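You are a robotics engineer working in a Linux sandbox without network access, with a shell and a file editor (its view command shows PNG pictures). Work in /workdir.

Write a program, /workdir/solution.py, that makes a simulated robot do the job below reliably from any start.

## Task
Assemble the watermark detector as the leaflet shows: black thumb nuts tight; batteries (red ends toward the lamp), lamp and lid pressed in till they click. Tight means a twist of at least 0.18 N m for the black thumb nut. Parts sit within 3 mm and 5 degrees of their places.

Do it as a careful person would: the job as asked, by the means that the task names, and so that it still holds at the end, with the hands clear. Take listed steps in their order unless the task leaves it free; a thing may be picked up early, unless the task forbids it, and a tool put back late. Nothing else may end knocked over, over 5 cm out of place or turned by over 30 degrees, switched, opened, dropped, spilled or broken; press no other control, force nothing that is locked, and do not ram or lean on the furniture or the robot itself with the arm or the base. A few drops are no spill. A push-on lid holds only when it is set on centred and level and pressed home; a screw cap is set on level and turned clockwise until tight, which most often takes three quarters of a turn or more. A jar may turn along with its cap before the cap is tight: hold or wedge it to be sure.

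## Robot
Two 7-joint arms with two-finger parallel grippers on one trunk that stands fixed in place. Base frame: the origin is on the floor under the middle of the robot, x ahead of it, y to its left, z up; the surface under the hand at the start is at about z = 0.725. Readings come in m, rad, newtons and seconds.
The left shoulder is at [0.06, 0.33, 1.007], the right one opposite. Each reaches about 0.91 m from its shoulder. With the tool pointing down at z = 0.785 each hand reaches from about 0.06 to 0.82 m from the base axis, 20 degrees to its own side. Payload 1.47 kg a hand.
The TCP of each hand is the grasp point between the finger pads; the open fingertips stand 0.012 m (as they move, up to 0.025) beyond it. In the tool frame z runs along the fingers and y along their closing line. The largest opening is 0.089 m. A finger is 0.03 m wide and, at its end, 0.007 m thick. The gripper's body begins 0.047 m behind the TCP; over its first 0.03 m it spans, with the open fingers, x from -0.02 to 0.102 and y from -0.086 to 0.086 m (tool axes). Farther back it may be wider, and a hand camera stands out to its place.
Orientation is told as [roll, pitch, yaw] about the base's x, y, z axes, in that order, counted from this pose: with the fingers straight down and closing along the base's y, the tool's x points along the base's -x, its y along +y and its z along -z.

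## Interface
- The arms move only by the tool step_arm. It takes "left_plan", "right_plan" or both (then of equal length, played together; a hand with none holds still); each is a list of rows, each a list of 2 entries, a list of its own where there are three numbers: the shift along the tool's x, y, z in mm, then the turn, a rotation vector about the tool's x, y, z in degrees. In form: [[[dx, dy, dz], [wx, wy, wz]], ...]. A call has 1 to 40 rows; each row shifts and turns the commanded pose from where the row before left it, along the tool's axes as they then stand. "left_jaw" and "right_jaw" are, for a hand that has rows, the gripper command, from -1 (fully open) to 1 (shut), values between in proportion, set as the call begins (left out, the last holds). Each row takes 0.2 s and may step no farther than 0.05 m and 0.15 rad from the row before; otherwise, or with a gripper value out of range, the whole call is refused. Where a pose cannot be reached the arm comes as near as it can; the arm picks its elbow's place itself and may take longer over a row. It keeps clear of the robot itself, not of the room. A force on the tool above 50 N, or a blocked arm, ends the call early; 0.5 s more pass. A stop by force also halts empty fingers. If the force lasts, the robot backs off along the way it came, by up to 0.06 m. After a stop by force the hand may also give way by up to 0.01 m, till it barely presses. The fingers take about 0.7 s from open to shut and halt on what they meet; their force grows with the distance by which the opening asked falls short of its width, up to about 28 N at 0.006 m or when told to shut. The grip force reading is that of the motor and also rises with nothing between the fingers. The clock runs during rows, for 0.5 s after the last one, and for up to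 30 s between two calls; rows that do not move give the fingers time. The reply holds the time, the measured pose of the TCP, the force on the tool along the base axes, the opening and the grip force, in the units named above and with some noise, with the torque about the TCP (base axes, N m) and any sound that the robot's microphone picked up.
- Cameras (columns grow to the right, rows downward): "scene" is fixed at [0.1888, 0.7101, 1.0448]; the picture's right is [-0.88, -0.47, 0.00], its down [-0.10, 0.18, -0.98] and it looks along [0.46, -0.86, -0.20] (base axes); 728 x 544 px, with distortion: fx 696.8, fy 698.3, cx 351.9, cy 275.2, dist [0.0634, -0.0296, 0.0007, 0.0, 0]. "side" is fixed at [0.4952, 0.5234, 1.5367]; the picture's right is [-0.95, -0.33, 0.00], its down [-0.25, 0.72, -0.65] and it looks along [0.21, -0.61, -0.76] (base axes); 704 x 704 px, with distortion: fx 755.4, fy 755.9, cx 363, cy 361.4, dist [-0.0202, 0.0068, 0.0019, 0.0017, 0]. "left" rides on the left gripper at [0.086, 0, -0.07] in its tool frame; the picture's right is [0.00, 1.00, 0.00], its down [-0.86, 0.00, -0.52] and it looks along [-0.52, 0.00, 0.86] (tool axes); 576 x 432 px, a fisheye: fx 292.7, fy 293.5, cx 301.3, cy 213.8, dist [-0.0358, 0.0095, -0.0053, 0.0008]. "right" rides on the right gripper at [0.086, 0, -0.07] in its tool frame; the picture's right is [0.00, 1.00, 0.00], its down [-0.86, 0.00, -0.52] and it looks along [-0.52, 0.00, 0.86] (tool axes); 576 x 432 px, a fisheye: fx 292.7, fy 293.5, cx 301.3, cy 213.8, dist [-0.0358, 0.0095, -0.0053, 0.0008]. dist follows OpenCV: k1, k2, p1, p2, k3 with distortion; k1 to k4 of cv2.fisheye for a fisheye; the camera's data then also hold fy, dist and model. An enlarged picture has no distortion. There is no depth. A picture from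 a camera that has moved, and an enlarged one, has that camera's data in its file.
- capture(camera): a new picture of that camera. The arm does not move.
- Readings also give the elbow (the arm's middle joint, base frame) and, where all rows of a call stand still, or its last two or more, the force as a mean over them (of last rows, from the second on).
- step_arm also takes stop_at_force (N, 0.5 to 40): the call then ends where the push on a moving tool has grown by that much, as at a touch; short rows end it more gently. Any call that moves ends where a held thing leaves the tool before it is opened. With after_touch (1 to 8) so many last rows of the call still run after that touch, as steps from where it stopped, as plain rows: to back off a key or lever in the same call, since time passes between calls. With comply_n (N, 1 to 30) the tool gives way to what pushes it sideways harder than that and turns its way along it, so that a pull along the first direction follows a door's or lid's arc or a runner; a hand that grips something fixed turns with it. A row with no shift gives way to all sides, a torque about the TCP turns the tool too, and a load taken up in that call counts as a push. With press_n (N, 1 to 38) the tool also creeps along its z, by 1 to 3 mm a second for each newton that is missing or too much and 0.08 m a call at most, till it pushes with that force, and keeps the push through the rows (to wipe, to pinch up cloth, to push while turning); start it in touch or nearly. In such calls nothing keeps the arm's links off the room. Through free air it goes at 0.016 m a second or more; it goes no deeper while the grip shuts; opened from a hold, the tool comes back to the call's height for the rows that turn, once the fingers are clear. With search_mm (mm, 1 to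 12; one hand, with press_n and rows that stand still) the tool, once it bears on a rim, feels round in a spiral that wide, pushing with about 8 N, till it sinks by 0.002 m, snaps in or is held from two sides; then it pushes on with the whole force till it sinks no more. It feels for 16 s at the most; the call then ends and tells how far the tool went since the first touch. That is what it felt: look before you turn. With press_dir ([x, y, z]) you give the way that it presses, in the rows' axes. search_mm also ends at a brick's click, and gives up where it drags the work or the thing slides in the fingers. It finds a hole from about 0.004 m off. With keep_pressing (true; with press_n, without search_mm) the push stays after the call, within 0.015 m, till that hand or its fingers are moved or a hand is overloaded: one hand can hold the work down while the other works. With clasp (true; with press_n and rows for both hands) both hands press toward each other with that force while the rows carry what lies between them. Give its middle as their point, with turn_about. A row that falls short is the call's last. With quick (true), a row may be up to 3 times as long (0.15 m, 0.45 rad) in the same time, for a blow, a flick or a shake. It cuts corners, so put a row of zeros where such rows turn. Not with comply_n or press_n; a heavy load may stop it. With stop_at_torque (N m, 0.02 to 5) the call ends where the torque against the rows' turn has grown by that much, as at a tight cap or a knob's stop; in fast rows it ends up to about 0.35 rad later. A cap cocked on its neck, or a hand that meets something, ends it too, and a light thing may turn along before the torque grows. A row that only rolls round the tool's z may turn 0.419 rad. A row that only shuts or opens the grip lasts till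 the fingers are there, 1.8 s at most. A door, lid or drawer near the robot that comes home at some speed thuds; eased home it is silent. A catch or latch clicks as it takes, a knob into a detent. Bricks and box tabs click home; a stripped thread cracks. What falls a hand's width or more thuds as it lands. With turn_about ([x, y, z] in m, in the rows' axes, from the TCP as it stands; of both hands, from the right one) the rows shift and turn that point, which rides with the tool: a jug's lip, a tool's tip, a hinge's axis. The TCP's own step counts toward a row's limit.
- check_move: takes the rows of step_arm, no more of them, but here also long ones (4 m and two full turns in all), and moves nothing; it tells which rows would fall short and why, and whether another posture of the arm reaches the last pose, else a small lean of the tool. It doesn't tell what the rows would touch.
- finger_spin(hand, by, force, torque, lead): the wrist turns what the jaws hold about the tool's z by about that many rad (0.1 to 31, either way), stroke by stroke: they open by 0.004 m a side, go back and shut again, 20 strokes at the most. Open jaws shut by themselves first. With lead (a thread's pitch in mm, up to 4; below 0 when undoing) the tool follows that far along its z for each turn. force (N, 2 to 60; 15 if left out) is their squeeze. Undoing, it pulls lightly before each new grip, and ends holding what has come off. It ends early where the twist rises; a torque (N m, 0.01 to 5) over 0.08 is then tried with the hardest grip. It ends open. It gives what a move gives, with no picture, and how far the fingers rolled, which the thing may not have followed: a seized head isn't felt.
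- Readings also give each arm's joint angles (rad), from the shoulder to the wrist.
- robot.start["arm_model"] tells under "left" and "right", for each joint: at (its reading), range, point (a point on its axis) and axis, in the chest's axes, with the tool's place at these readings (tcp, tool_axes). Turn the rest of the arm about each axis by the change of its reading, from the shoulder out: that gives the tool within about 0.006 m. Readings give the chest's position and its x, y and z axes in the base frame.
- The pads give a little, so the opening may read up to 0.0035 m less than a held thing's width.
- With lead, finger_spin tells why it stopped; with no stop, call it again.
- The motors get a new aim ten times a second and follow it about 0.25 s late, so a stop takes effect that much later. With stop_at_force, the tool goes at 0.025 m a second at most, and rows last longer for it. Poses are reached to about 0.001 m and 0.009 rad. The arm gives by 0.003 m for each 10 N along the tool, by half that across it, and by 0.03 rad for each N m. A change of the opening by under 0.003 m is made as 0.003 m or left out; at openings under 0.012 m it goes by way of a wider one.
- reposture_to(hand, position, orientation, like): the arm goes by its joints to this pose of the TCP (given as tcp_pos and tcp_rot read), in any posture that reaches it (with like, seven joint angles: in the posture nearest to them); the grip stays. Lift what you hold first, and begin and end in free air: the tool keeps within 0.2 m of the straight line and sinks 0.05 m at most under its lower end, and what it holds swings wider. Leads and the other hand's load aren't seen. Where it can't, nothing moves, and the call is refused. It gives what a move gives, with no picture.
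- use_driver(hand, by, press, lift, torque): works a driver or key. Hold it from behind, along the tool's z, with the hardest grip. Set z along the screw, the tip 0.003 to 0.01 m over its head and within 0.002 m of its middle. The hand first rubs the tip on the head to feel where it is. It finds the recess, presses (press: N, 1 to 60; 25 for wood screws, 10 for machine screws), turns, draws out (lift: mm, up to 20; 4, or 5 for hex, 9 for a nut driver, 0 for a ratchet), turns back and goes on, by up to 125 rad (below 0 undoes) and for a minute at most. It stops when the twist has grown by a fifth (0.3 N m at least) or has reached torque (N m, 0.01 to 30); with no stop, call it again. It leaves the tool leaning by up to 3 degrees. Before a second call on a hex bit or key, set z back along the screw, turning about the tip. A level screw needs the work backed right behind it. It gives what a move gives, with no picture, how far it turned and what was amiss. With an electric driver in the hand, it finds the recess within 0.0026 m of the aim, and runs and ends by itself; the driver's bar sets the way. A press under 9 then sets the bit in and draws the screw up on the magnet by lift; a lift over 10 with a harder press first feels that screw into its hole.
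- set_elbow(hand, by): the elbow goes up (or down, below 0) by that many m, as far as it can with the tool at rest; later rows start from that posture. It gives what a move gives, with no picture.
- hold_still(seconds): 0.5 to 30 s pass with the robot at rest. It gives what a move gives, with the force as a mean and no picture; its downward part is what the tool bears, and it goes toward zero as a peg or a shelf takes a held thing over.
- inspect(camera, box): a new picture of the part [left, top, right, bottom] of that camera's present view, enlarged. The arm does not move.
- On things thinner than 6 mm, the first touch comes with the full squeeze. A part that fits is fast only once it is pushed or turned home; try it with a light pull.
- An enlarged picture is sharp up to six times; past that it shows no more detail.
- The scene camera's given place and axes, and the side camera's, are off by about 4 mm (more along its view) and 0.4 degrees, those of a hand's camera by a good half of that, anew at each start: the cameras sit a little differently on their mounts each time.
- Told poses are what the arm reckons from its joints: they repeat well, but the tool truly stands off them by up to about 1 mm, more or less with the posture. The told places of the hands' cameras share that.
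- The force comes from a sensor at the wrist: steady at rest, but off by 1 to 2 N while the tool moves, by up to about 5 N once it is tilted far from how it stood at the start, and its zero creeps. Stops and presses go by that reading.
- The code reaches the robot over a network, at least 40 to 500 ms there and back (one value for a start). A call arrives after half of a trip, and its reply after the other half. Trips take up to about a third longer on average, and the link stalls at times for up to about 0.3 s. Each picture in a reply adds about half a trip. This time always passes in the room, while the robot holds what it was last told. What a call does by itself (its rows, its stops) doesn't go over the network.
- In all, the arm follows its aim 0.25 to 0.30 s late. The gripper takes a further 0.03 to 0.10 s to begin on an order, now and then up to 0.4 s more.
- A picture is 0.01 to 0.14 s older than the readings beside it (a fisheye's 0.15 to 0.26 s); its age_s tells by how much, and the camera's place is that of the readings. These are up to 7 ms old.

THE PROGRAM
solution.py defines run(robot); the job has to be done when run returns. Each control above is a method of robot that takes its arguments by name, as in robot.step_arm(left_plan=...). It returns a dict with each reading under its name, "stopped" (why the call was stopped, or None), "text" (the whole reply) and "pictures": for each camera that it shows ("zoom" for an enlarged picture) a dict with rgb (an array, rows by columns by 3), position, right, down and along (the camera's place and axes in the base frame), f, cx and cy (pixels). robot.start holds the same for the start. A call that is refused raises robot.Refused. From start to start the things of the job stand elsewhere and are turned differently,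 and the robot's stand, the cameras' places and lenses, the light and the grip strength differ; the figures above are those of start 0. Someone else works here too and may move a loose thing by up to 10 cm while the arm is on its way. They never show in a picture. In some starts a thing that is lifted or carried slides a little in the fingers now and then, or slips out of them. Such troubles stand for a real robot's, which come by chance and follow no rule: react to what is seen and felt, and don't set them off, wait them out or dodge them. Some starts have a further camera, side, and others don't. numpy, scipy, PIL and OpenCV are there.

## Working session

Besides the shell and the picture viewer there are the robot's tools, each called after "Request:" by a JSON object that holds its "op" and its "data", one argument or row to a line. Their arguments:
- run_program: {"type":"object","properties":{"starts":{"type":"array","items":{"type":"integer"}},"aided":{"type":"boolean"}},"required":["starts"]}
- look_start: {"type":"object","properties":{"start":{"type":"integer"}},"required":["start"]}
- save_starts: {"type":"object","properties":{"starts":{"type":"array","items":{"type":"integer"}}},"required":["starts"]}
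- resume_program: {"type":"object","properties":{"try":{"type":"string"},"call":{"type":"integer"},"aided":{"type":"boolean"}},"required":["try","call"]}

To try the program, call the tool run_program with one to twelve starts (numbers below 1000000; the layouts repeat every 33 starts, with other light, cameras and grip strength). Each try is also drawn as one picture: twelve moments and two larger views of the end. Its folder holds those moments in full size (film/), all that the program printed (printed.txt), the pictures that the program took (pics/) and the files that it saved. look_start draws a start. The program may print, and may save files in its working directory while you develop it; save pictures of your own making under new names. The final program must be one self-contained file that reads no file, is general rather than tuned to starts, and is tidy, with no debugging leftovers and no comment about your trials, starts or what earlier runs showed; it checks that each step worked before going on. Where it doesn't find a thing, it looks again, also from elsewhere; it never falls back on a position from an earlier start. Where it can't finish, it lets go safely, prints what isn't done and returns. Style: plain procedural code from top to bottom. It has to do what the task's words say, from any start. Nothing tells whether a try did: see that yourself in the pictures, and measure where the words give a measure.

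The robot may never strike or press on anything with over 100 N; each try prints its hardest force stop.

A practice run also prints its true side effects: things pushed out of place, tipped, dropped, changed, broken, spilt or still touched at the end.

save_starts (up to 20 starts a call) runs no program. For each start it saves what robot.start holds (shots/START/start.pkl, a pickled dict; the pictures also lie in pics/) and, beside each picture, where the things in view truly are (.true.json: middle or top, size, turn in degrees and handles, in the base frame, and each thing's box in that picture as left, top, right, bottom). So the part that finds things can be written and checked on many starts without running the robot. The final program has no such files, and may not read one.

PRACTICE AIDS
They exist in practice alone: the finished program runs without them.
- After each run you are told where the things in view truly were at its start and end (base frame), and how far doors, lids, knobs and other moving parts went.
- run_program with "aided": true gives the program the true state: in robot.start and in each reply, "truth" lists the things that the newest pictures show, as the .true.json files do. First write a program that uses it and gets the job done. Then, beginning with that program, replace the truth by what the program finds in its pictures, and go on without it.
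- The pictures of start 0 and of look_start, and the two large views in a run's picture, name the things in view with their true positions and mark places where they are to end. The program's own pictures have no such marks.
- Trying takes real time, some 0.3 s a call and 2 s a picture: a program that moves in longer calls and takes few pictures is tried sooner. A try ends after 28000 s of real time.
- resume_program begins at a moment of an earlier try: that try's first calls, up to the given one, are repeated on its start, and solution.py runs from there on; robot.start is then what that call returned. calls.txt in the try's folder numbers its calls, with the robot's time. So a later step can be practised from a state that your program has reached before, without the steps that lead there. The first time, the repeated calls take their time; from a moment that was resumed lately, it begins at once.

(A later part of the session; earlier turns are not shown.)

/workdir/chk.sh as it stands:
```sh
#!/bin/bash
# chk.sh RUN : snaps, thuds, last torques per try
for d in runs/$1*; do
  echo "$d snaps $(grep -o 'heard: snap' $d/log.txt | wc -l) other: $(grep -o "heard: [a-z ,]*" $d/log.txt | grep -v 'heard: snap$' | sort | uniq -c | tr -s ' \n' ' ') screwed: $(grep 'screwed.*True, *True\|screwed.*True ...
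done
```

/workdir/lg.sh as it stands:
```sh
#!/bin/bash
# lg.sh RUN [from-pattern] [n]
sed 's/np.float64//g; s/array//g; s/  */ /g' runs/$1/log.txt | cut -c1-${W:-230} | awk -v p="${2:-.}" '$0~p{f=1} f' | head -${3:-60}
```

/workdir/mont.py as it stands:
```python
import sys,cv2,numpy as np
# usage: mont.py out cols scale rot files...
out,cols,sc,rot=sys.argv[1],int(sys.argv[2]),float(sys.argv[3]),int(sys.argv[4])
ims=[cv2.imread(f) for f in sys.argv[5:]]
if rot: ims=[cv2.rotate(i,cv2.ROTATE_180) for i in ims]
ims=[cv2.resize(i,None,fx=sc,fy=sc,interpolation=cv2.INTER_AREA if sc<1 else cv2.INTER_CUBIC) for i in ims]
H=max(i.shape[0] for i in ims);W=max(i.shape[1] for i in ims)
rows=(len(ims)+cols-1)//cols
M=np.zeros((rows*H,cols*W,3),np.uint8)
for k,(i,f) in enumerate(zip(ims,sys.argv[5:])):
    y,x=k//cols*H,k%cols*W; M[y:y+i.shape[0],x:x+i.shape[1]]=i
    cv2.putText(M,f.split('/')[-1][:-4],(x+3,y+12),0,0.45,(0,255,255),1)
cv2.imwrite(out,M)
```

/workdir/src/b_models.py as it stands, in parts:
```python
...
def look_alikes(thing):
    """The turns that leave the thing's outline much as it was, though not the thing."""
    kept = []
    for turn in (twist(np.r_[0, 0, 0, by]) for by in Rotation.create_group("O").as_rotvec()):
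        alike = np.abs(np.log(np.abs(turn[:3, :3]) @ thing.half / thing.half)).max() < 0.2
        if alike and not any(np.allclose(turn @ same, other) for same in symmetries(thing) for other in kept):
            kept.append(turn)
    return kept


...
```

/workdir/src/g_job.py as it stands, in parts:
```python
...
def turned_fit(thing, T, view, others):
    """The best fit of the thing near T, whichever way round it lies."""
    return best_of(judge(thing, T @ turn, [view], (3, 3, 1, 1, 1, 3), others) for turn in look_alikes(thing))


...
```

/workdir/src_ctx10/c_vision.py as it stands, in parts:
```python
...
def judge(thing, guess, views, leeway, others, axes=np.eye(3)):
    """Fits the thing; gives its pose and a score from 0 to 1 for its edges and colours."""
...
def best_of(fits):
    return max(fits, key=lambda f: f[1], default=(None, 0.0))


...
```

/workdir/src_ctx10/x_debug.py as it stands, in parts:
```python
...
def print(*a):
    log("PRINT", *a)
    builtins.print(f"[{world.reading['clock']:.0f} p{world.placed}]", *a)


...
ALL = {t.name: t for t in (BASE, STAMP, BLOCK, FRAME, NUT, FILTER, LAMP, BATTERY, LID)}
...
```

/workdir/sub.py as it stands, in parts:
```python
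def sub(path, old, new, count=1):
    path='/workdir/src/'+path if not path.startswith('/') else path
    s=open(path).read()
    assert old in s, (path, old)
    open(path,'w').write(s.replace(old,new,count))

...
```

```bash
cd /workdir && W=190 ./lg.sh 042_start206 "STEP 5" 40 | grep -v calibrated; d=runs/042_start206; python3 mont.py /tmp/m.png 4 0.7 0 $(ls $d/v*_sight.jpg | head -3) $(ls $d/v*_fathom.jpg | tail -5)
```

```text
[801 #405] STEP 5 green filter slide
[801 #405] CHECKPOINT 5 call 405
[805 #407] wide v001_wide
[838 #419] fathom ['v002_fathom', 'v003_fathom'] green filter slide [785.17 82.1 ] score 0.0129 (([781.62, 82.49, 764.88]), 'up', ([ 0.48, -0.31, -0.82]), 'heading', 72)
[859 #423] fathom ['v004_fathom', 'v005_fathom'] green filter slide [660.17 199.6 ] score 0.0064 (([623.55, 200.34, 773.18]), 'up', ([ 0.63, -0.78, -0.02]), 'heading', 14)
[880 #427] fathom ['v006_fathom', 'v007_fathom'] green filter slide [636.39 -32.11] score 0.1891 (([613.01, -49.18, 754.68]), 'up', ([ 0.37, -0.11, -0.92]), 'heading', -40)
[896 #429] wide v008_wide
[905 #433] fathom ['v009_fathom', 'v010_fathom'] green filter slide [600.17 -47.9 ] score 0.4831 (([628.35, -38.69, 770.71]), 'up', ([-0.3 , -0.95, 0. ]), 'heading', 144)
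[905 #433] FOUND green filter slide [628.35 -38.69 770.71] 144
[905 #433] way ('left', (11.44), 'w', 4, 'grip', ([ 0. , -20.34, 33.27, -90.74, -90.74, -52.39]), 'part', ([628.35, -38.69, 770.71]), 'goal', (([ 555., -205.]), 180))
[927 #435] sight FAILED v011_sight green filter slide [0.75 0.89 0.85 0.86 0.84 0.88] at [627.12 -38.6 770.59] 145 base None
[927 #435] PRINT Trouble: the green filter slide lies otherwise than it seemed
[933 #438] STEP 5 green filter slide
[933 #438] way ('left', (10.89), 'w', 4, 'grip', ([ -0. , -36.27, 14.34, -110.41, 110.41, 29.58]), 'part', ([627.12, -38.6 , 770.59]), 'goal', (([ 555., -155.]), 180))
[940 #440] sight FAILED v012_sight green filter slide [0.45 0.65 0.59 0.41 0.44 0.65] at [628.99 -38.17 770.54] -36 base None
[940 #440] PRINT Trouble: the green filter slide lies otherwise than it seemed
[945 #443] STEP 5 green filter slide
[945 #443] way ('left', (11.43), 'w', 4, 'grip', ([ 0. , -20.34, 33.27, -90.74, -90.74, -52.39]), 'part', ([629.03, -38.12, 770.53]), 'goal', (([ 555., -205.]), 180))
[945 #443] PRINT Trouble: the green filter slide can't be gripped as it seems to lie
[952 #446] STEP 5 green filter slide
[962 #449] wide v013_wide
[971 #453] fathom ['v014_fathom', 'v015_fathom'] green filter slide [624.03 -38.12] score 0.4698 (([626.51, -38.91, 770.6 ]), 'up', ([0.23, 0.97, 0.04]), 'heading', -34)
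[971 #453] FOUND green filter slide [626.51 -38.91 770.6 ] -34
[971 #453] way ('right', (10.45), 'w', 4, 'grip', ([ 0. , 39.76, 10.16, 90.74, -90.74, 52.39]), 'part', ([626.51, -38.91, 770.6 ]), 'goal', (([ 605., -160.]), -160))
[991 #455] sight v016_sight green filter slide [0.28 0.32 0.31 0.29 0.33] at [627.17 -37.9 770.94] -31 base None
[999 #460] closed tcp [614.6 -41.5 810.1] F [0.1, 0.1, -0.3] T [-0.06, -0.1, -0.05] gap 0.0039 gf 25.9 j7 2.38
[1016 #464] play right 12 {'stop_at_force': 4} tcp [ 618.2 -197.1 755.6] F [-0.4, 1.2, 0.5] T [0.2, 0.01, 0.02] gap 0.0039 gf 25.0 j7 -1.71 ['stopped in row 12 (right hand): the force on the
[1016 #464] lowered True (0.035, 4, 0.003) tcp [ 618.2 -197.1 755.6] F [-0.4, 1.2, 0.5] T [0.2, 0.01, 0.02] gap 0.0039 gf 25.0 j7 -1.71 
[1020 #466] way ('right', (0.2), 'w', 48, 'grip', ([ 6. , 0. , 30.92, 0. , 180.01, 0. ]), 'part', ([ 604.36, -159.4 , 746. ]), 'goal', None)
[1026 #468] sight v017_sight green filter slide [0.9 0.89 0.78 0.89 0.45 0.3 ] at [ 604.14 -159.75 746.09] -160 base None
```

View /tmp/m.png

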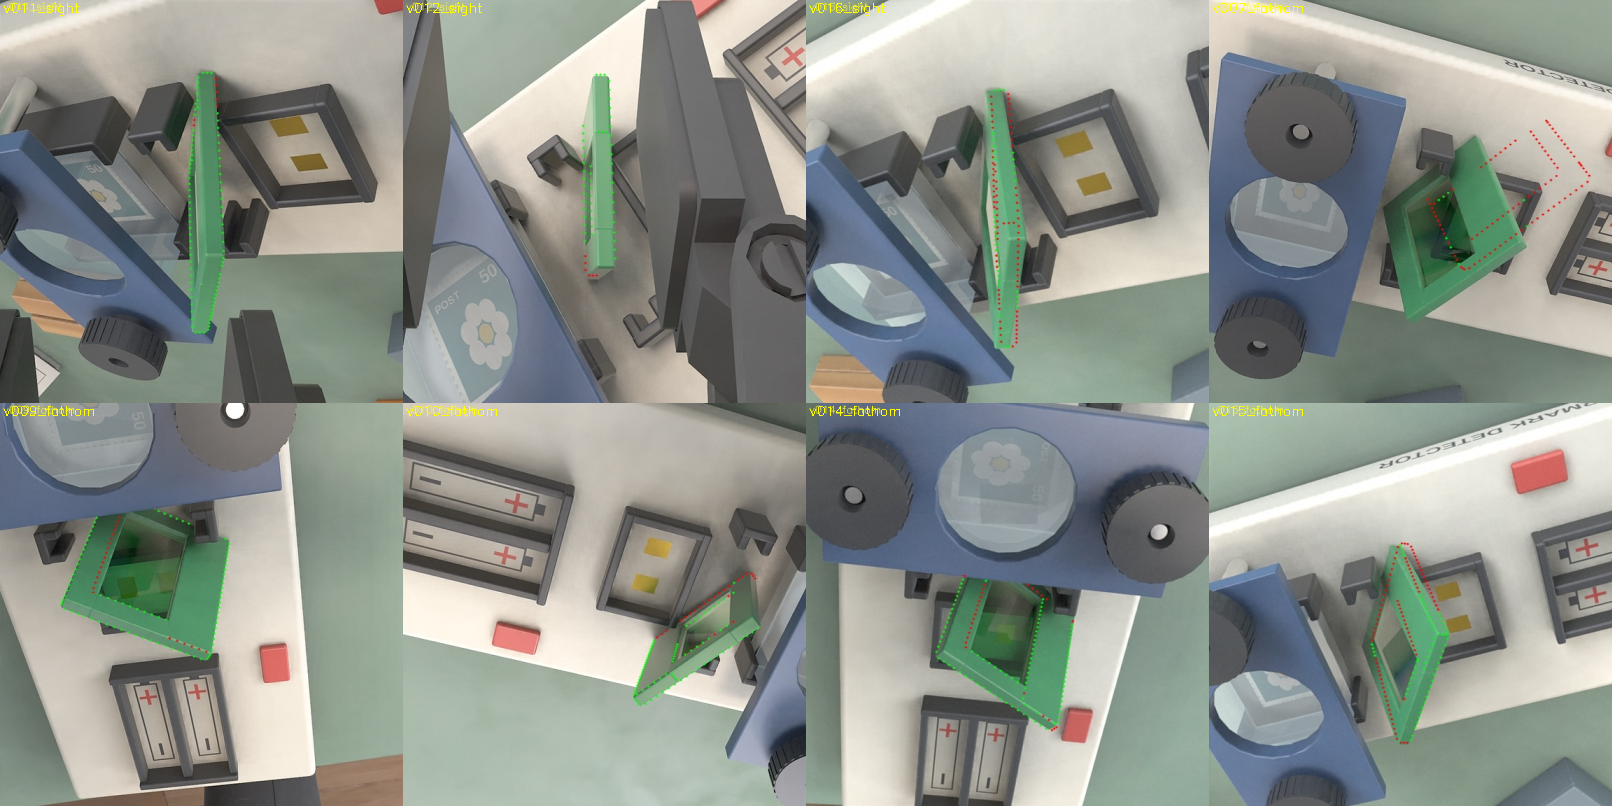

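```bash
cd /workdir && PYTHONPATH=. python3 - <<'E'
from sub import sub
sub('b_models.py', '''    """The turns that leave the thing's outline much as it was, though not the thing."""
    kept = []
''', '''    """No turn at all, then the turns that leave the thing's outline much as it was, though not the thing."""
    kept = [np.eye(4)]
''')
sub('g_job.py', '''    """The best fit of the thing near T, whichever way round it lies."""
    return best_of(judge(thing, T @ turn, [view], (3, 3, 1, 1, 1, 3), others) for turn in look_alikes(thing))
''', '''    """The fit of the thing near T; it is taken to lie another way round only if that fits clearly better."""
    fits = [judge(thing, T @ turn, [view], (3, 3, 1, 1, 1, 3), others) for turn in look_alikes(thing)]
    return best_of(fits) if best_of(fits)[1] > fits[0][1] + 0.08 else fits[0]
''')
E
cat > t28.py <<'E'
exec(open('/workdir/off.py').read())
print({n:len(look_alikes(t)) for n,t in ALL.items()})
E
python3 t28.py; ./build.sh
```

```text
{'detector base': 2, 'stamp plate': 4, 'clear acrylic block': 2, 'blue clamp frame': 1, 'black thumb nut': 2, 'green filter slide': 4, 'orange lamp plug': 8, 'battery': 2, 'grey battery lid': 2}
```

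Request:
{"op": "run_program", "data": {
  "starts": [209,210,211,212,213,214,215,216,217,218,219,220]
}}

```text
start 209: the program ran to its end; ended at 1015 s after 590 calls; force stops 0; side effects: none; picture: runs/043_start209/film.png
truly, at the start (base frame, m): detector base middle [0.618, -0.061, 0.758], turned -180.0 degrees; stamp plate middle [0.605, -0.308, 0.729], turned -100.0 degrees; clear acrylic block middle [0.698, -0.358, 0.735], turned -82.0 degrees; blue clamp frame middle [0.699, -0.278, 0.74], turned -94.0 degrees; green filter slide middle [0.778, -0.004, 0.756], turned -104.0 degrees; black thumb nut middle [0.509, -0.174, 0.731], turned 120.0 degrees; black thumb nut middle [0.592, -0.21, 0.731], turned 125.0 degrees; orange lamp plug middle [0.75, 0.065, 0.741], turned -41.0 degrees; battery middle [0.69, 0.216, 0.736], turned -87.0 degrees; battery middle [0.742, 0.218, 0.736], turned -87.0 degrees; grey battery lid middle [0.526, 0.057, 0.734], turned 16.0 degrees; frame rest middle [0.699, -0.278, 0.731], turned -94.0 degrees; orange index tab middle [0.57, -0.505, 0.738], turned -99.0 degrees; purple index tab middle [0.645, -0.505, 0.738], turned -82.0 degrees; green index tab middle [0.57, -0.57, 0.738], turned -88.0 degrees; blue index tab middle [0.72, -0.505, 0.738], turned -98.0 degrees
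truly, at the end (base frame, m): detector base middle [0.619, -0.041, 0.758], turned -120.0 degrees; stamp plate middle [0.588, -0.094, 0.751], turned 60.0 degrees; clear acrylic block middle [0.588, -0.094, 0.765], turned 59.0 degrees; blue clamp frame middle [0.587, -0.094, 0.778], turned 60.0 degrees; green filter slide middle [0.607, -0.061, 0.768], turned -120.0 degrees; black thumb nut middle [0.556, -0.076, 0.787], turned -10.0 degrees; black thumb nut middle [0.62, -0.113, 0.787], turned -51.0 degrees; orange lamp plug middle [0.619, -0.041, 0.763], turned -120.0 degrees; battery middle [0.642, 0.017, 0.754], turned -120.0 degrees; battery middle [0.658, 0.008, 0.754], turned -120.0 degrees; grey battery lid middle [0.65, 0.012, 0.758], turned -120.0 degrees; orange index tab middle [0.57, -0.505, 0.738], turned -99.0 degrees; green index tab middle [0.57, -0.57, 0.738], turned -88.0 degrees; purple index tab middle [0.645, -0.505, 0.738], turned -82.0 degrees; red index tab middle [0.645, -0.57, 0.738], turned -83.0 degrees; comb rail middle [0.64, -0.643, 0.759], turned 0.0 degrees
[1010 p10] The detector is assembled.

start 210: the program ran to its end; ended at 1080 s after 545 calls; force stops 0; side effects: none; picture: runs/043_start210/film.png
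truly, at the start (base frame, m): detector base middle [0.634, 0.043, 0.758], turned 76.0 degrees; stamp plate middle [0.5, -0.113, 0.729], turned -103.0 degrees; clear acrylic block middle [0.568, -0.236, 0.735], turned -82.0 degrees; blue clamp frame middle [0.732, -0.213, 0.74], turned -107.0 degrees; green filter slide middle [0.692, 0.235, 0.756], turned -86.0 degrees; black thumb nut middle [0.481, -0.219, 0.731], turned -127.0 degrees; black thumb nut middle [0.692, -0.33, 0.731], turned -82.0 degrees; orange lamp plug middle [0.597, 0.199, 0.741], turned -75.0 degrees; battery middle [0.707, 0.321, 0.736], turned -92.0 degrees; battery middle [0.759, 0.319, 0.736], turned -92.0 degrees; grey battery lid middle [0.541, 0.279, 0.734], turned -35.0 degrees; orange index tab middle [0.52, -0.405, 0.738], turned -99.0 degrees; purple index tab middle [0.595, -0.405, 0.738], turned -81.0 degrees; frame rest middle [0.732, -0.213, 0.731], turned -107.0 degrees; green index tab middle [0.52, -0.47, 0.738], turned -88.0 degrees; filter holder middle [0.692, 0.235, 0.735], turned 4.0 degrees
truly, at the end (base frame, m): detector base middle [0.557, 0.018, 0.758], turned 0.0 degrees; stamp plate middle [0.619, 0.019, 0.751], turned -180.0 degrees; clear acrylic block middle [0.619, 0.019, 0.765], turned 0.0 degrees; blue clamp frame middle [0.619, 0.019, 0.778], turned -179.0 degrees; green filter slide middle [0.58, 0.018, 0.768], turned 0.0 degrees; black thumb nut middle [0.619, -0.018, 0.787], turned 176.0 degrees; black thumb nut middle [0.619, 0.056, 0.787], turned -42.0 degrees; orange lamp plug middle [0.557, 0.018, 0.763], turned 0.0 degrees; battery middle [0.495, 0.009, 0.754], turned 0.0 degrees; battery middle [0.495, 0.028, 0.754], turned 0.0 degrees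; grey battery lid middle [0.495, 0.018, 0.756], turned 0.0 degrees; green index tab middle [0.52, -0.47, 0.738], turned -88.0 degrees; orange index tab middle [0.52, -0.405, 0.738], turned -99.0 degrees; comb rail middle [0.59, -0.543, 0.759], turned 0.0 degrees; red index tab middle [0.595, -0.47, 0.738], turned -83.0 degrees; purple index tab middle [0.595, -0.405, 0.738], turned -81.0 degrees
[199 p1] Trouble: the fingers did not close on the clear acrylic block
[209 p1] Trouble: the clear acrylic block is not where it was
[346 p3] Trouble: the right hand was stopped on its way (stopped in row 12 (right hand): the held thing left the tool; the commanded pose is now the measured one)
[1076 p10] The detector is assembled.

start 211: the program ran to its end; ended at 843 s after 509 calls; force stops 0; side effects: none; picture: runs/043_start211/film.png
truly, at the start (base frame, m): detector base middle [0.559, 0.05, 0.758], turned -40.0 degrees; stamp plate middle [0.478, -0.177, 0.729], turned -50.0 degrees; clear acrylic block middle [0.49, -0.255, 0.735], turned -116.0 degrees; blue clamp frame middle [0.713, -0.126, 0.74], turned -107.0 degrees; green filter slide middle [0.726, 0.2, 0.756], turned -88.0 degrees; black thumb nut middle [0.662, -0.247, 0.731], turned -132.0 degrees; black thumb nut middle [0.726, -0.255, 0.731], turned 58.0 degrees; orange lamp plug middle [0.73, 0.077, 0.741], turned -87.0 degrees; battery middle [0.69, 0.269, 0.736], turned -66.0 degrees; battery middle [0.738, 0.29, 0.736], turned -66.0 degrees; grey battery lid middle [0.583, 0.318, 0.734], turned 35.0 degrees; frame rest middle [0.713, -0.126, 0.731], turned -107.0 degrees; orange index tab middle [0.52, -0.405, 0.738], turned -99.0 degrees; purple index tab middle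 [0.595, -0.405, 0.738], turned -82.0 degrees; battery rest middle [0.713, 0.279, 0.729], turned -66.0 degrees; filter holder middle [0.726, 0.2, 0.735], turned 2.0 degrees
truly, at the end (base frame, m): detector base middle [0.56, 0.05, 0.758], turned -40.0 degrees; stamp plate middle [0.607, 0.01, 0.751], turned -40.0 degrees; clear acrylic block middle [0.607, 0.01, 0.765], turned -40.0 degrees; blue clamp frame middle [0.607, 0.009, 0.778], turned -40.0 degrees; green filter slide middle [0.577, 0.035, 0.768], turned -40.0 degrees; black thumb nut middle [0.583, -0.018, 0.787], turned 17.0 degrees; black thumb nut middle [0.631, 0.038, 0.787], turned -122.0 degrees; orange lamp plug middle [0.56, 0.05, 0.763], turned -40.0 degrees; battery middle [0.519, 0.097, 0.754], turned -41.0 degrees; battery middle [0.506, 0.083, 0.754], turned -40.0 degrees; grey battery lid middle [0.513, 0.09, 0.758], turned -40.0 degrees; green index tab middle [0.52, -0.47, 0.738], turned -88.0 degrees; orange index tab middle [0.52, -0.405, 0.738], turned -99.0 degrees; comb rail middle [0.59, -0.543, 0.759], turned 0.0 degrees; red index tab middle [0.595, -0.47, 0.738], turned -83.0 degrees; purple index tab middle [0.595, -0.405, 0.738], turned -82.0 degrees
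[840 p10] The detector is assembled.

start 212: the program ran to its end; ended at 1192 s after 630 calls; force stops 0; side effects: none; picture: runs/043_start212/film.png
truly, at the start (base frame, m): detector base middle [0.602, -0.037, 0.758], turned -177.0 degrees; stamp plate middle [0.623, -0.162, 0.729], turned -88.0 degrees; clear acrylic block middle [0.626, -0.254, 0.735], turned -108.0 degrees; blue clamp frame middle [0.729, -0.182, 0.74], turned -110.0 degrees; green filter slide middle [0.654, 0.077, 0.756], turned -108.0 degrees; black thumb nut middle [0.546, -0.191, 0.731], turned -54.0 degrees; black thumb nut middle [0.544, -0.246, 0.731], turned 98.0 degrees; orange lamp plug middle [0.778, 0.197, 0.741], turned -81.0 degrees; battery middle [0.64, 0.306, 0.736], turned -125.0 degrees; battery middle [0.683, 0.276, 0.736], turned -125.0 degrees; grey battery lid middle [0.523, 0.095, 0.734], turned 84.0 degrees; orange index tab middle [0.57, -0.405, 0.738], turned -99.0 degrees; purple index tab middle [0.645, -0.405, 0.738], turned -81.0 degrees; green index tab middle [0.57, -0.47, 0.738], turned -88.0 degrees; frame rest middle [0.729, -0.182, 0.731], turned -110.0 degrees; red index tab middle [0.645, -0.47, 0.738], turned -83.0 degrees
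truly, at the end (base frame, m): detector base middle [0.602, -0.038, 0.758], turned -177.0 degrees; stamp plate middle [0.54, -0.041, 0.751], turned 3.0 degrees; clear acrylic block middle [0.539, -0.041, 0.765], turned 3.0 degrees; blue clamp frame middle [0.539, -0.041, 0.778], turned 3.0 degrees; green filter slide middle [0.578, -0.039, 0.768], turned 3.0 degrees; black thumb nut middle [0.541, -0.078, 0.787], turned -72.0 degrees; black thumb nut middle [0.538, -0.004, 0.787], turned -92.0 degrees; orange lamp plug middle [0.602, -0.038, 0.763], turned -177.0 degrees; battery middle [0.664, -0.044, 0.754], turned -177.0 degrees; battery middle [0.663, -0.025, 0.754], turned -177.0 degrees; grey battery lid middle [0.664, -0.034, 0.758], turned 3.0 degrees; green index tab middle [0.57, -0.47, 0.738], turned -88.0 degrees; orange index tab middle [0.57, -0.405, 0.738], turned -99.0 degrees; comb rail middle [0.64, -0.543, 0.759], turned 0.0 degrees; red index tab middle [0.645, -0.47, 0.738], turned -83.0 degrees; purple index tab middle [0.645, -0.405, 0.738], turned -81.0 degrees
[1187 p10] The detector is assembled.

start 213: the program ran to its end; ended at 878 s after 526 calls; force stops 0; side effects: none; picture: runs/043_start213/film.png
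truly, at the start (base frame, m): detector base middle [0.641, -0.069, 0.758], turned 157.0 degrees; stamp plate middle [0.474, -0.084, 0.729], turned -101.0 degrees; clear acrylic block middle [0.662, -0.312, 0.735], turned -116.0 degrees; blue clamp frame middle [0.68, -0.229, 0.74], turned -80.0 degrees; green filter slide middle [0.704, 0.139, 0.756], turned -69.0 degrees; black thumb nut middle [0.469, -0.326, 0.731], turned 39.0 degrees; black thumb nut middle [0.566, -0.302, 0.731], turned -13.0 degrees; orange lamp plug middle [0.594, 0.118, 0.741], turned -33.0 degrees; battery middle [0.612, 0.263, 0.736], turned -86.0 degrees; battery middle [0.664, 0.266, 0.736], turned -86.0 degrees; grey battery lid middle [0.463, 0.047, 0.734], turned -164.0 degrees; battery rest middle [0.637, 0.265, 0.729], turned -86.0 degrees; filter holder middle [0.704, 0.139, 0.735], turned 21.0 degrees; orange index tab middle [0.52, -0.455, 0.738], turned -99.0 degrees; purple index tab middle [0.595, -0.455, 0.738], turned -81.0 degrees; frame rest middle [0.68, -0.229, 0.731], turned -80.0 degrees
truly, at the end (base frame, m): detector base middle [0.625, -0.037, 0.758], turned -113.0 degrees; stamp plate middle [0.601, -0.094, 0.751], turned 67.0 degrees; clear acrylic block middle [0.601, -0.094, 0.765], turned 67.0 degrees; blue clamp frame middle [0.601, -0.094, 0.778], turned 67.0 degrees; green filter slide middle [0.616, -0.058, 0.768], turned -113.0 degrees; black thumb nut middle [0.567, -0.08, 0.787], turned 171.0 degrees; black thumb nut middle [0.635, -0.109, 0.787], turned 44.0 degrees; orange lamp plug middle [0.625, -0.037, 0.763], turned -113.0 degrees; battery middle [0.641, 0.023, 0.754], turned -113.0 degrees; battery middle [0.658, 0.016, 0.754], turned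 -114.0 degrees; grey battery lid middle [0.649, 0.02, 0.756], turned 67.0 degrees; orange index tab middle [0.52, -0.455, 0.738], turned -99.0 degrees; green index tab middle [0.52, -0.52, 0.738], turned -88.0 degrees; purple index tab middle [0.595, -0.455, 0.738], turned -81.0 degrees; red index tab middle [0.595, -0.52, 0.738], turned -83.0 degrees; comb rail middle [0.59, -0.593, 0.759], turned 0.0 degrees
[345 p4] Trouble: the black thumb nut is not where it was
[873 p10] The detector is assembled.

start 214: the program ran to its end; ended at 1738 s after 569 calls; force stops 0; side effects: none; picture: runs/043_start214/film.png
truly, at the start (base frame, m): detector base middle [0.458, 0.016, 0.758], turned -77.0 degrees; stamp plate middle [0.516, -0.155, 0.729], turned -83.0 degrees; clear acrylic block middle [0.504, -0.3, 0.735], turned -103.0 degrees; blue clamp frame middle [0.67, -0.182, 0.74], turned -105.0 degrees; green filter slide middle [0.657, 0.23, 0.756], turned -99.0 degrees; black thumb nut middle [0.574, -0.312, 0.731], turned 7.0 degrees; black thumb nut middle [0.697, -0.315, 0.731], turned -42.0 degrees; orange lamp plug middle [0.589, 0.217, 0.741], turned -33.0 degrees; battery middle [0.61, 0.316, 0.736], turned -101.0 degrees; battery middle [0.661, 0.306, 0.736], turned -101.0 degrees; grey battery lid middle [0.643, 0.036, 0.734], turned 67.0 degrees; filter holder middle [0.657, 0.23, 0.735], turned -9.0 degrees; battery rest middle [0.634, 0.311, 0.729], turned -101.0 degrees; frame rest middle [0.67, -0.182, 0.731], turned -105.0 degrees; orange index tab middle [0.47, -0.405, 0.738], turned -99.0 degrees; purple index tab middle [0.545, -0.405, 0.738], turned -81.0 degrees
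truly, at the end (base frame, m): detector base middle [0.458, 0.016, 0.758], turned -77.0 degrees; stamp plate middle [0.472, -0.045, 0.751], turned 102.0 degrees; clear acrylic block middle [0.472, -0.045, 0.765], turned -77.0 degrees; blue clamp frame middle [0.525, -0.203, 0.735], turned -59.0 degrees; green filter slide middle [0.657, 0.23, 0.756], turned -99.0 degrees; black thumb nut middle [0.574, -0.312, 0.731], turned 7.0 degrees; black thumb nut middle [0.697, -0.315, 0.731], turned -42.0 degrees; orange lamp plug middle [0.589, 0.217, 0.741], turned -33.0 degrees; battery middle [0.61, 0.316, 0.736], turned -101.0 degrees; battery middle [0.661, 0.306, 0.736], turned -101.0 degrees; grey battery lid middle [0.643, 0.036, 0.734], turned 67.0 degrees; green index tab middle [0.47, -0.47, 0.738], turned -88.0 degrees; orange index tab middle [0.47, -0.405, 0.738], turned -99.0 degrees; comb rail middle [0.54, -0.543, 0.759], turned 0.0 degrees; red index tab middle [0.545, -0.47, 0.738], turned -83.0 degrees; purple index tab middle [0.545, -0.405, 0.738], turned -81.0 degrees
[89 p0] Trouble: the right hand was stopped on its way (stopped in row 13 (right hand): the held thing left the tool; the commanded pose is now the measured one)
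[214 p2] Trouble: the right hand was stopped on its way (stopped in row 6 (right hand): the held thing left the tool; the commanded pose is now the measured one)
[741 p2] Trouble: found no blue clamp frame
[939 p2] Trouble: found no blue clamp frame
[1145 p2] Trouble: found no blue clamp frame
[1345 p2] Trouble: found no blue clamp frame
[1536 p2] Trouble: found no blue clamp frame
[1729 p2] Trouble: found no blue clamp frame
[1729 p2] Not done: blue clamp frame, black thumb nut, black thumb nut, green filter slide, orange lamp plug, battery, battery, grey battery lid

start 215: the program ran to its end; ended at 1094 s after 585 calls; force stops 0; side effects: none; picture: runs/043_start215/film.png
truly, at the start (base frame, m): detector base middle [0.661, 0.052, 0.758], turned 89.0 degrees; stamp plate middle [0.503, -0.09, 0.729], turned -82.0 degrees; clear acrylic block middle [0.584, -0.235, 0.735], turned -95.0 degrees; blue clamp frame middle [0.696, -0.213, 0.74], turned -105.0 degrees; green filter slide middle [0.733, 0.205, 0.756], turned -106.0 degrees; black thumb nut middle [0.526, 0.078, 0.731], turned -67.0 degrees; black thumb nut middle [0.468, -0.299, 0.731], turned 103.0 degrees; orange lamp plug middle [0.597, 0.222, 0.741], turned -92.0 degrees; battery middle [0.638, 0.296, 0.736], turned -88.0 degrees; battery middle [0.69, 0.298, 0.736], turned -88.0 degrees; grey battery lid middle [0.512, 0.176, 0.734], turned 110.0 degrees; purple index tab middle [0.595, -0.405, 0.738], turned -81.0 degrees; frame rest middle [0.696, -0.213, 0.731], turned -105.0 degrees; orange index tab middle [0.52, -0.405, 0.738], turned -99.0 degrees; blue index tab middle [0.67, -0.405, 0.738], turned -98.0 degrees; red index tab middle [0.595, -0.47,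 0.738], turned -83.0 degrees
truly, at the end (base frame, m): detector base middle [0.639, 0.029, 0.758], turned 104.0 degrees; stamp plate middle [0.623, 0.089, 0.751], turned 104.0 degrees; clear acrylic block middle [0.623, 0.089, 0.765], turned -75.0 degrees; blue clamp frame middle [0.622, 0.09, 0.778], turned -75.0 degrees; green filter slide middle [0.633, 0.052, 0.768], turned -76.0 degrees; black thumb nut middle [0.659, 0.099, 0.787], turned -60.0 degrees; black thumb nut middle [0.587, 0.08, 0.787], turned 151.0 degrees; orange lamp plug middle [0.638, 0.029, 0.763], turned 104.0 degrees; battery middle [0.663, -0.028, 0.754], turned 105.0 degrees; battery middle [0.645, -0.033, 0.754], turned 104.0 degrees; grey battery lid middle [0.654, -0.031, 0.756], turned 105.0 degrees; green index tab middle [0.52, -0.47, 0.738], turned -88.0 degrees; orange index tab middle [0.52, -0.405, 0.738], turned -99.0 degrees; comb rail middle [0.59, -0.543, 0.759], turned 0.0 degrees; red index tab middle [0.595, -0.47, 0.738], turned -83.0 degrees; purple index tab middle [0.595, -0.405, 0.738], turned -81.0 degrees
[1090 p10] The detector is assembled.

start 216: the program ran to its end; ended at 1118 s after 537 calls; force stops 0; side effects: none; picture: runs/043_start216/film.png
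truly, at the start (base frame, m): detector base middle [0.505, 0.053, 0.758], turned 93.0 degrees; stamp plate middle [0.507, -0.099, 0.729], turned -70.0 degrees; clear acrylic block middle [0.453, -0.228, 0.735], turned -81.0 degrees; blue clamp frame middle [0.665, -0.139, 0.74], turned -62.0 degrees; green filter slide middle [0.65, 0.233, 0.756], turned -66.0 degrees; black thumb nut middle [0.684, 0.047, 0.731], turned 171.0 degrees; black thumb nut middle [0.566, -0.234, 0.731], turned -180.0 degrees; orange lamp plug middle [0.479, 0.211, 0.741], turned -66.0 degrees; battery middle [0.621, 0.343, 0.736], turned -93.0 degrees; battery middle [0.672, 0.34, 0.736], turned -93.0 degrees; grey battery lid middle [0.499, 0.327, 0.734], turned 91.0 degrees; frame rest middle [0.665, -0.139, 0.731], turned -62.0 degrees; orange index tab middle [0.47, -0.355, 0.738], turned -99.0 degrees; purple index tab middle [0.545, -0.355, 0.738], turned -81.0 degrees; leaflet middle [0.836, 0.015, 0.858], turned -89.0 degrees; filter holder middle [0.65, 0.233, 0.735], turned 24.0 degrees
truly, at the end (base frame, m): detector base middle [0.505, 0.054, 0.758], turned 92.0 degrees; stamp plate middle [0.502, 0.116, 0.751], turned -88.0 degrees; clear acrylic block middle [0.503, 0.116, 0.765], turned -88.0 degrees; blue clamp frame middle [0.502, 0.116, 0.778], turned -88.0 degrees; green filter slide middle [0.504, 0.078, 0.768], turned 92.0 degrees; black thumb nut middle [0.466, 0.115, 0.787], turned -9.0 degrees; black thumb nut middle [0.54, 0.118, 0.787], turned 86.0 degrees; orange lamp plug middle [0.505, 0.054, 0.763], turned 92.0 degrees; battery middle [0.517, -0.007, 0.754], turned 93.0 degrees; battery middle [0.498, -0.008, 0.754], turned 92.0 degrees; grey battery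 lid middle [0.507, -0.007, 0.756], turned 92.0 degrees; green index tab middle [0.47, -0.42, 0.738], turned -88.0 degrees; orange index tab middle [0.47, -0.355, 0.738], turned -99.0 degrees; comb rail middle [0.54, -0.493, 0.759], turned 0.0 degrees; comb rail middle [0.54, -0.537, 0.759], turned 0.0 degrees; red index tab middle [0.545, -0.42, 0.738], turned -83.0 degrees
[89 p0] Trouble: the right hand was stopped on its way (stopped in row 5 (right hand): the held thing left the tool; the commanded pose is now the measured one)
[170 p1] Trouble: the right hand was stopped on its way (stopped in row 6 (right hand): the held thing left the tool; the commanded pose is now the measured one)
[1113 p10] The detector is assembled.

start 217: the program ran to its end; ended at 1070 s after 551 calls; force stops 0; side effects: none; picture: runs/043_start217/film.png
truly, at the start (base frame, m): detector base middle [0.621, -0.033, 0.758], turned 6.0 degrees; stamp plate middle [0.63, -0.183, 0.729], turned -110.0 degrees; clear acrylic block middle [0.527, -0.21, 0.735], turned -92.0 degrees; blue clamp frame middle [0.725, -0.194, 0.74], turned -88.0 degrees; green filter slide middle [0.669, 0.112, 0.756], turned -90.0 degrees; black thumb nut middle [0.776, -0.307, 0.731], turned -130.0 degrees; black thumb nut middle [0.787, 0.133, 0.731], turned 174.0 degrees; orange lamp plug middle [0.75, 0.179, 0.741], turned -98.0 degrees; battery middle [0.694, 0.276, 0.736], turned -93.0 degrees; battery middle [0.746, 0.274, 0.736], turned -93.0 degrees; grey battery lid middle [0.533, 0.285, 0.734], turned 125.0 degrees; frame rest middle [0.725, -0.194, 0.731], turned -88.0 degrees; filter holder middle [0.669, 0.112, 0.735], turned 0.0 degrees; battery rest middle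 [0.719, 0.275, 0.729], turned -93.0 degrees; orange index tab middle [0.57, -0.405, 0.738], turned -99.0 degrees; purple index tab middle [0.645, -0.405, 0.738], turned -81.0 degrees
truly, at the end (base frame, m): detector base middle [0.622, -0.03, 0.758], turned 4.0 degrees; stamp plate middle [0.684, -0.025, 0.751], turned -176.0 degrees; clear acrylic block middle [0.684, -0.025, 0.765], turned 5.0 degrees; blue clamp frame middle [0.684, -0.025, 0.778], turned 5.0 degrees; green filter slide middle [0.646, -0.028, 0.768], turned -175.0 degrees; black thumb nut middle [0.687, -0.062, 0.787], turned -105.0 degrees; black thumb nut middle [0.681, 0.012, 0.787], turned -28.0 degrees; orange lamp plug middle [0.622, -0.03, 0.763], turned 4.0 degrees; battery middle [0.56, -0.025, 0.754], turned 4.0 degrees; battery middle [0.561, -0.044, 0.754], turned 4.0 degrees; grey battery lid middle [0.561, -0.034, 0.758], turned 4.0 degrees; green index tab middle [0.57, -0.47, 0.738], turned -88.0 degrees; orange index tab middle [0.57, -0.405, 0.738], turned -99.0 degrees; comb rail middle [0.64, -0.543, 0.759], turned 0.0 degrees; red index tab middle [0.645, -0.47, 0.738], turned -83.0 degrees; purple index tab middle [0.645, -0.405, 0.738], turned -81.0 degrees
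[104 p1] Trouble: the clear acrylic block is not where it was
[1065 p10] The detector is assembled.

start 218: the program ran to its end; ended at 969 s after 504 calls; force stops 0; side effects: none; picture: runs/043_start218/film.png
truly, at the start (base frame, m): detector base middle [0.517, 0.189, 0.758], turned 86.0 degrees; stamp plate middle [0.535, -0.054, 0.729], turned -90.0 degrees; clear acrylic block middle [0.576, -0.237, 0.735], turned -66.0 degrees; blue clamp frame middle [0.695, -0.087, 0.74], turned -96.0 degrees; green filter slide middle [0.789, 0.138, 0.756], turned -65.0 degrees; black thumb nut middle [0.649, -0.235, 0.731], turned -172.0 degrees; black thumb nut middle [0.638, 0.048, 0.731], turned 116.0 degrees; orange lamp plug middle [0.653, 0.117, 0.741], turned -80.0 degrees; battery middle [0.741, 0.306, 0.736], turned -102.0 degrees; battery middle [0.792, 0.294, 0.736], turned -102.0 degrees; grey battery lid middle [0.639, 0.282, 0.734], turned 141.0 degrees; frame rest middle [0.695, -0.087, 0.731], turned -96.0 degrees; orange index tab middle [0.57, -0.405, 0.738], turned -99.0 degrees; purple index tab middle [0.645, -0.405, 0.738], turned -82.0 degrees; green index tab middle [0.57, -0.47, 0.738], turned -88.0 degrees
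truly, at the end (base frame, m): detector base middle [0.516, 0.092, 0.758], turned 100.0 degrees; stamp plate middle [0.505, 0.153, 0.751], turned -80.0 degrees; clear acrylic block middle [0.505, 0.153, 0.765], turned -80.0 degrees; blue clamp frame middle [0.505, 0.153, 0.778], turned -80.0 degrees; green filter slide middle [0.512, 0.115, 0.768], turned -80.0 degrees; black thumb nut middle [0.468, 0.147, 0.787], turned 175.0 degrees; black thumb nut middle [0.541, 0.16, 0.787], turned 94.0 degrees; orange lamp plug middle [0.516, 0.092, 0.763], turned 100.0 degrees; battery middle [0.517, 0.03, 0.754], turned 101.0 degrees; battery middle [0.536, 0.033, 0.754], turned 100.0 degrees; grey battery lid middle [0.526, 0.031, 0.756], turned -80.0 degrees; green index tab middle [0.57, -0.47, 0.738], turned -88.0 degrees; orange index tab middle [0.57, -0.405, 0.738], turned -99.0 degrees; comb rail middle [0.64, -0.543, 0.759], turned 0.0 degrees; red index tab middle [0.645, -0.47, 0.738], turned -83.0 degrees; purple index tab middle [0.645, -0.405, 0.738], turned -82.0 degrees
[965 p10] The detector is assembled.

start 219: the program ran to its end; ended at 938 s after 543 calls; force stops 0; side effects: none; picture: runs/043_start219/film.png
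truly, at the start (base frame, m): detector base middle [0.551, 0.022, 0.758], turned -26.0 degrees; stamp plate middle [0.537, -0.237, 0.729], turned -83.0 degrees; clear acrylic block middle [0.539, -0.332, 0.735], turned -71.0 degrees; blue clamp frame middle [0.688, -0.276, 0.74], turned -88.0 degrees; green filter slide middle [0.724, 0.143, 0.756], turned -125.0 degrees; black thumb nut middle [0.657, -0.151, 0.731], turned 146.0 degrees; black thumb nut middle [0.716, -0.087, 0.731], turned 1.0 degrees; orange lamp plug middle [0.757, 0.032, 0.741], turned -78.0 degrees; battery middle [0.699, 0.22, 0.736], turned -90.0 degrees; battery middle [0.751, 0.22, 0.736], turned -90.0 degrees; grey battery lid middle [0.577, 0.232, 0.734], turned -101.0 degrees; frame rest middle [0.688, -0.276, 0.731], turned -88.0 degrees; orange index tab middle [0.52, -0.455, 0.738], turned -99.0 degrees
truly, at the end (base frame, m): detector base middle [0.551, 0.022, 0.758], turned -25.0 degrees; stamp plate middle [0.607, -0.004, 0.751], turned -25.0 degrees; clear acrylic block middle [0.608, -0.005, 0.765], turned -25.0 degrees; blue clamp frame middle [0.608, -0.004, 0.778], turned -25.0 degrees; green filter slide middle [0.572, 0.011, 0.768], turned -26.0 degrees; black thumb nut middle [0.592, -0.038, 0.787], turned 15.0 degrees; black thumb nut middle [0.623, 0.029, 0.787], turned 51.0 degrees; orange lamp plug middle [0.551, 0.022, 0.763], turned -25.0 degrees; battery middle [0.5, 0.057, 0.754], turned -26.0 degrees; battery middle [0.491, 0.04, 0.754], turned -25.0 degrees; grey battery lid middle [0.496, 0.048, 0.756], turned 155.0 degrees; orange index tab middle [0.52, -0.455, 0.738], turned -99.0 degrees; green index tab middle [0.52, -0.52, 0.738], turned -88.0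 degrees; purple index tab middle [0.595, -0.455, 0.738], turned -81.0 degrees; red index tab middle [0.595, -0.52, 0.738], turned -83.0 degrees; comb rail middle [0.59, -0.593, 0.759], turned 0.0 degrees
[933 p10] The detector is assembled.

start 220: the program ran to its end; ended at 984 s after 569 calls; force stops 0; side effects: none; picture: runs/043_start220/film.png
truly, at the start (base frame, m): detector base middle [0.556, -0.205, 0.758], turned 7.0 degrees; stamp plate middle [0.559, -0.336, 0.729], turned -85.0 degrees; clear acrylic block middle [0.606, -0.445, 0.735], turned -66.0 degrees; blue clamp frame middle [0.661, -0.351, 0.74], turned -102.0 degrees; green filter slide middle [0.624, -0.023, 0.756], turned -63.0 degrees; black thumb nut middle [0.702, -0.499, 0.731], turned -3.0 degrees; black thumb nut middle [0.459, -0.349, 0.731], turned 61.0 degrees; orange lamp plug middle [0.705, 0.019, 0.741], turned -45.0 degrees; battery middle [0.617, 0.147, 0.736], turned -127.0 degrees; battery middle [0.658, 0.116, 0.736], turned -127.0 degrees; grey battery lid middle [0.487, -0.08, 0.734], turned 178.0 degrees; filter holder middle [0.624, -0.023, 0.735], turned 27.0 degrees; battery rest middle [0.637, 0.132, 0.729], turned -127.0 degrees; orange index tab middle [0.52, -0.555, 0.738], turned -99.0 degrees; purple index tab middle [0.595, -0.555, 0.738], turned -81.0 degrees; green index tab middle [0.52, -0.62, 0.738], turned -88.0 degrees
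truly, at the end (base frame, m): detector base middle [0.556, -0.205, 0.758], turned 6.0 degrees; stamp plate middle [0.619, -0.199, 0.751], turned -174.0 degrees; clear acrylic block middle [0.619, -0.199, 0.765], turned -174.0 degrees; blue clamp frame middle [0.619, -0.199, 0.778], turned -174.0 degrees; green filter slide middle [0.58, -0.203, 0.768], turned -174.0 degrees; black thumb nut middle [0.615, -0.162, 0.787], turned 113.0 degrees; black thumb nut middle [0.622, -0.236, 0.787], turned 62.0 degrees; orange lamp plug middle [0.557, -0.205, 0.763], turned 6.0 degrees; battery middle [0.496, -0.221, 0.754], turned 6.0 degrees; battery middle [0.494, -0.202, 0.754], turned 6.0 degrees; grey battery lid middle [0.495, -0.211, 0.756], turned -174.0 degrees; orange index tab middle [0.52, -0.555, 0.738], turned -99.0 degrees; green index tab middle [0.52, -0.62, 0.738], turned -88.0 degrees; purple index tab middle [0.595, -0.555, 0.738], turned -81.0 degrees; red index tab middle [0.595, -0.62, 0.738], turned -83.0 degrees; frame rest middle [0.66, -0.351, 0.731], turned -102.0 degrees
[114 p1] Trouble: the clear acrylic block lies otherwise than it seemed
[981 p10] The detector is assembled.
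```

```bash
cd /workdir && ./chk.sh 043 | cut -c1-100; grep "fathom\|FOUND.*frame" runs/043_start214/log.txt | sed 's/array//g; s/  */ /g' | cut -c1-190 | sed -n 1,22p
```

```text
runs/043_start209 snaps 4 other:  screwed: 5.04/True 4.57/True 0.01/True  lowers 23 real 1357
runs/043_start210 snaps 4 other:  1 heard: thud  screwed: 4.22/True 4.05/True 0.00/True  lowers 17 r
runs/043_start211 snaps 4 other:  screwed: 8.23/True 4.14/True 0.21/True  lowers 18 real 1161
runs/043_start212 snaps 4 other:  screwed: 7.32/True 4.09/True 0.30/True  lowers 29 real 1520
runs/043_start213 snaps 4 other:  screwed: 4.54/True 6.12/True 0.26/True  lowers 15 real 1159
runs/043_start214 snaps 0 other:  screwed:  lowers 6 real 1943
runs/043_start215 snaps 4 other:  screwed: 7.77/True 5.54/True 0.23/True  lowers 23 real 1390
runs/043_start216 snaps 4 other:  screwed: 5.21/True 4.11/True 0.35/True  lowers 19 real 1380
runs/043_start217 snaps 4 other:  screwed: 6.39/True 5.90/True 0.18/True  lowers 18 real 1317
runs/043_start218 snaps 4 other:  screwed: 3.09/True 5.07/True 0.01/True  lowers 15 real 1193
runs/043_start219 snaps 4 other:  screwed: 5.36/True 3.70/True 0.00/True  lowers 21 real 1188
runs/043_start220 snaps 4 other:  screwed: 5.11/True 5.74/True 0.06/True  lowers 20 real 1270
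[11 #9] FOUND blue clamp frame [ 669.77 -187.58 740. ] 75
[106 #61] fathom ['v031_fathom', 'v032_fathom'] stamp plate [ 475. -126.] score 0.9106 (([ 474.66, -130.56, 729. ]), 'up', ([0., 0., 1.]), 'heading', 135)
[231 #128] fathom ['v045_fathom', 'v046_fathom'] blue clamp frame [ 646.3 -143. ] score 0.9041 (([ 639.37, -141.98, 734.48]), 'up', ([-0.29, 0. , 0.96]), 'heading', 111)
[231 #128] FOUND blue clamp frame [ 639.37 -141.98 734.48] 111
[309 #148] fathom ['v048_fathom', 'v049_fathom'] blue clamp frame [ 518.82 -184.78] score 0.4166 (([ 515.67, -185.62, 735.2 ]), 'up', ([-0.29, 0. , 0.96]), 'heading', 122)
[328 #152] fathom ['v050_fathom', 'v051_fathom'] blue clamp frame [ 628.82 -427.28] score 0.0035 (([ 624.15, -436.78, 749. ]), 'up', ([ 1., -0., 0.]), 'heading', 158)
[349 #156] fathom ['v052_fathom', 'v053_fathom'] blue clamp frame [471.53 -44.75] score 0.0008 (([471.75, -45.29, 778.68]), 'up', ([0.15, 0. , 0.99]), 'heading', -78)
[370 #162] fathom ['v055_fathom', 'v056_fathom'] blue clamp frame [ 523.82 -182.28] score 0.4678 (([ 515.77, -185.85, 734.47]), 'up', ([0.28, 0. , 0.96]), 'heading', -58)
[370 #162] FOUND blue clamp frame [ 515.77 -185.85 734.47] -58
[441 #182] fathom ['v058_fathom', 'v059_fathom'] blue clamp frame [ 513. -207.53] score 0.4556 (([ 508.61, -209.44, 735.03]), 'up', ([-0.28, -0. , 0.96]), 'heading', 116)
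[441 #182] FOUND blue clamp frame [ 508.61 -209.44 735.03] 116
[508 #202] fathom ['v061_fathom', 'v062_fathom'] blue clamp frame [ 531.31 -218.23] score 0.4562 (([ 525.92, -222.02, 735.15]), 'up', ([-0.29, -0. , 0.96]), 'heading', 134)
[508 #202] FOUND blue clamp frame [ 525.92 -222.02 735.15] 134
[572 #221] fathom ['v064_fathom', 'v065_fathom'] blue clamp frame [ 526.69 -204.54] score 0.4269 (([ 525.06, -203.45, 735.1 ]), 'up', ([-0.29, -0. , 0.96]), 'heading', 121)
[592 #225] fathom ['v066_fathom', 'v067_fathom'] blue clamp frame [ 631.69 -407.04] score 0.008 (([ 607.18, -427.29, 749. ]), 'up', ([ 1., -0., -0.]), 'heading', -116)
[612 #229] fathom ['v068_fathom', 'v069_fathom'] blue clamp frame [471.59 -44.72] score 0.0024 (([477.67, -65.91, 759.75]), 'up', ([-0.17, -0.71, 0.68]), 'heading', -140)
[633 #235] fathom ['v071_fathom', 'v072_fathom'] blue clamp frame [ 527.5 -204.54] score 0.4274 (([ 525.11, -203.41, 734.86]), 'up', ([-0.29, 0. , 0.96]), 'heading', 121)
[651 #239] fathom ['v073_fathom', 'v074_fathom'] blue clamp frame [471.57 -44.7 ] score 0.0007 (([471.55, -44.66, 777.59]), 'up', ([ 0.14, -0.02, 0.99]), 'heading', -76)
[674 #245] fathom ['v076_fathom', 'v077_fathom'] blue clamp frame [ 635. -412.5] score 0.0133 (([ 620.93, -412.71, 772. ]), 'up', ([-0., 1., -0.]), 'heading', 81)
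[761 #280] fathom ['v090_fathom', 'v091_fathom'] blue clamp frame [ 526.69 -204.54] score 0.4335 (([ 524.97, -203.64, 734.95]), 'up', ([-0.29, -0. , 0.96]), 'heading', 121)
[780 #284] fathom ['v092_fathom', 'v093_fathom'] blue clamp frame [ 636.69 -407.04] score 0.0196 (([ 617.09, -423.97, 749. ]), 'up', ([ 1., 0., -0.]), 'heading', -169)
[801 #288] fathom ['v094_fathom', 'v095_fathom'] blue clamp frame [471.57 -44.7 ] score 0.0008 (([471.98, -44.41, 777.74]), 'up', ([ 0.14, -0.03, 0.99]), 'heading', -76)
```

```bash
cd /workdir && W=200 ./lg.sh 043_start214 "FOUND blue clamp frame  *.639" 30 | grep -v "calibrated\|wide" | cut -c1-200; d=runs/043_start214; python3 mont.py /tmp/m.png 3 0.75 0 $d/v045_fathom.jpg $d/v046_fathom.jpg $d/v048_fathom.jpg $d/v049_fathom.jpg $d/v064_fathom.jpg $d/v065_fathom.jpg
```

```text
(no output)
```

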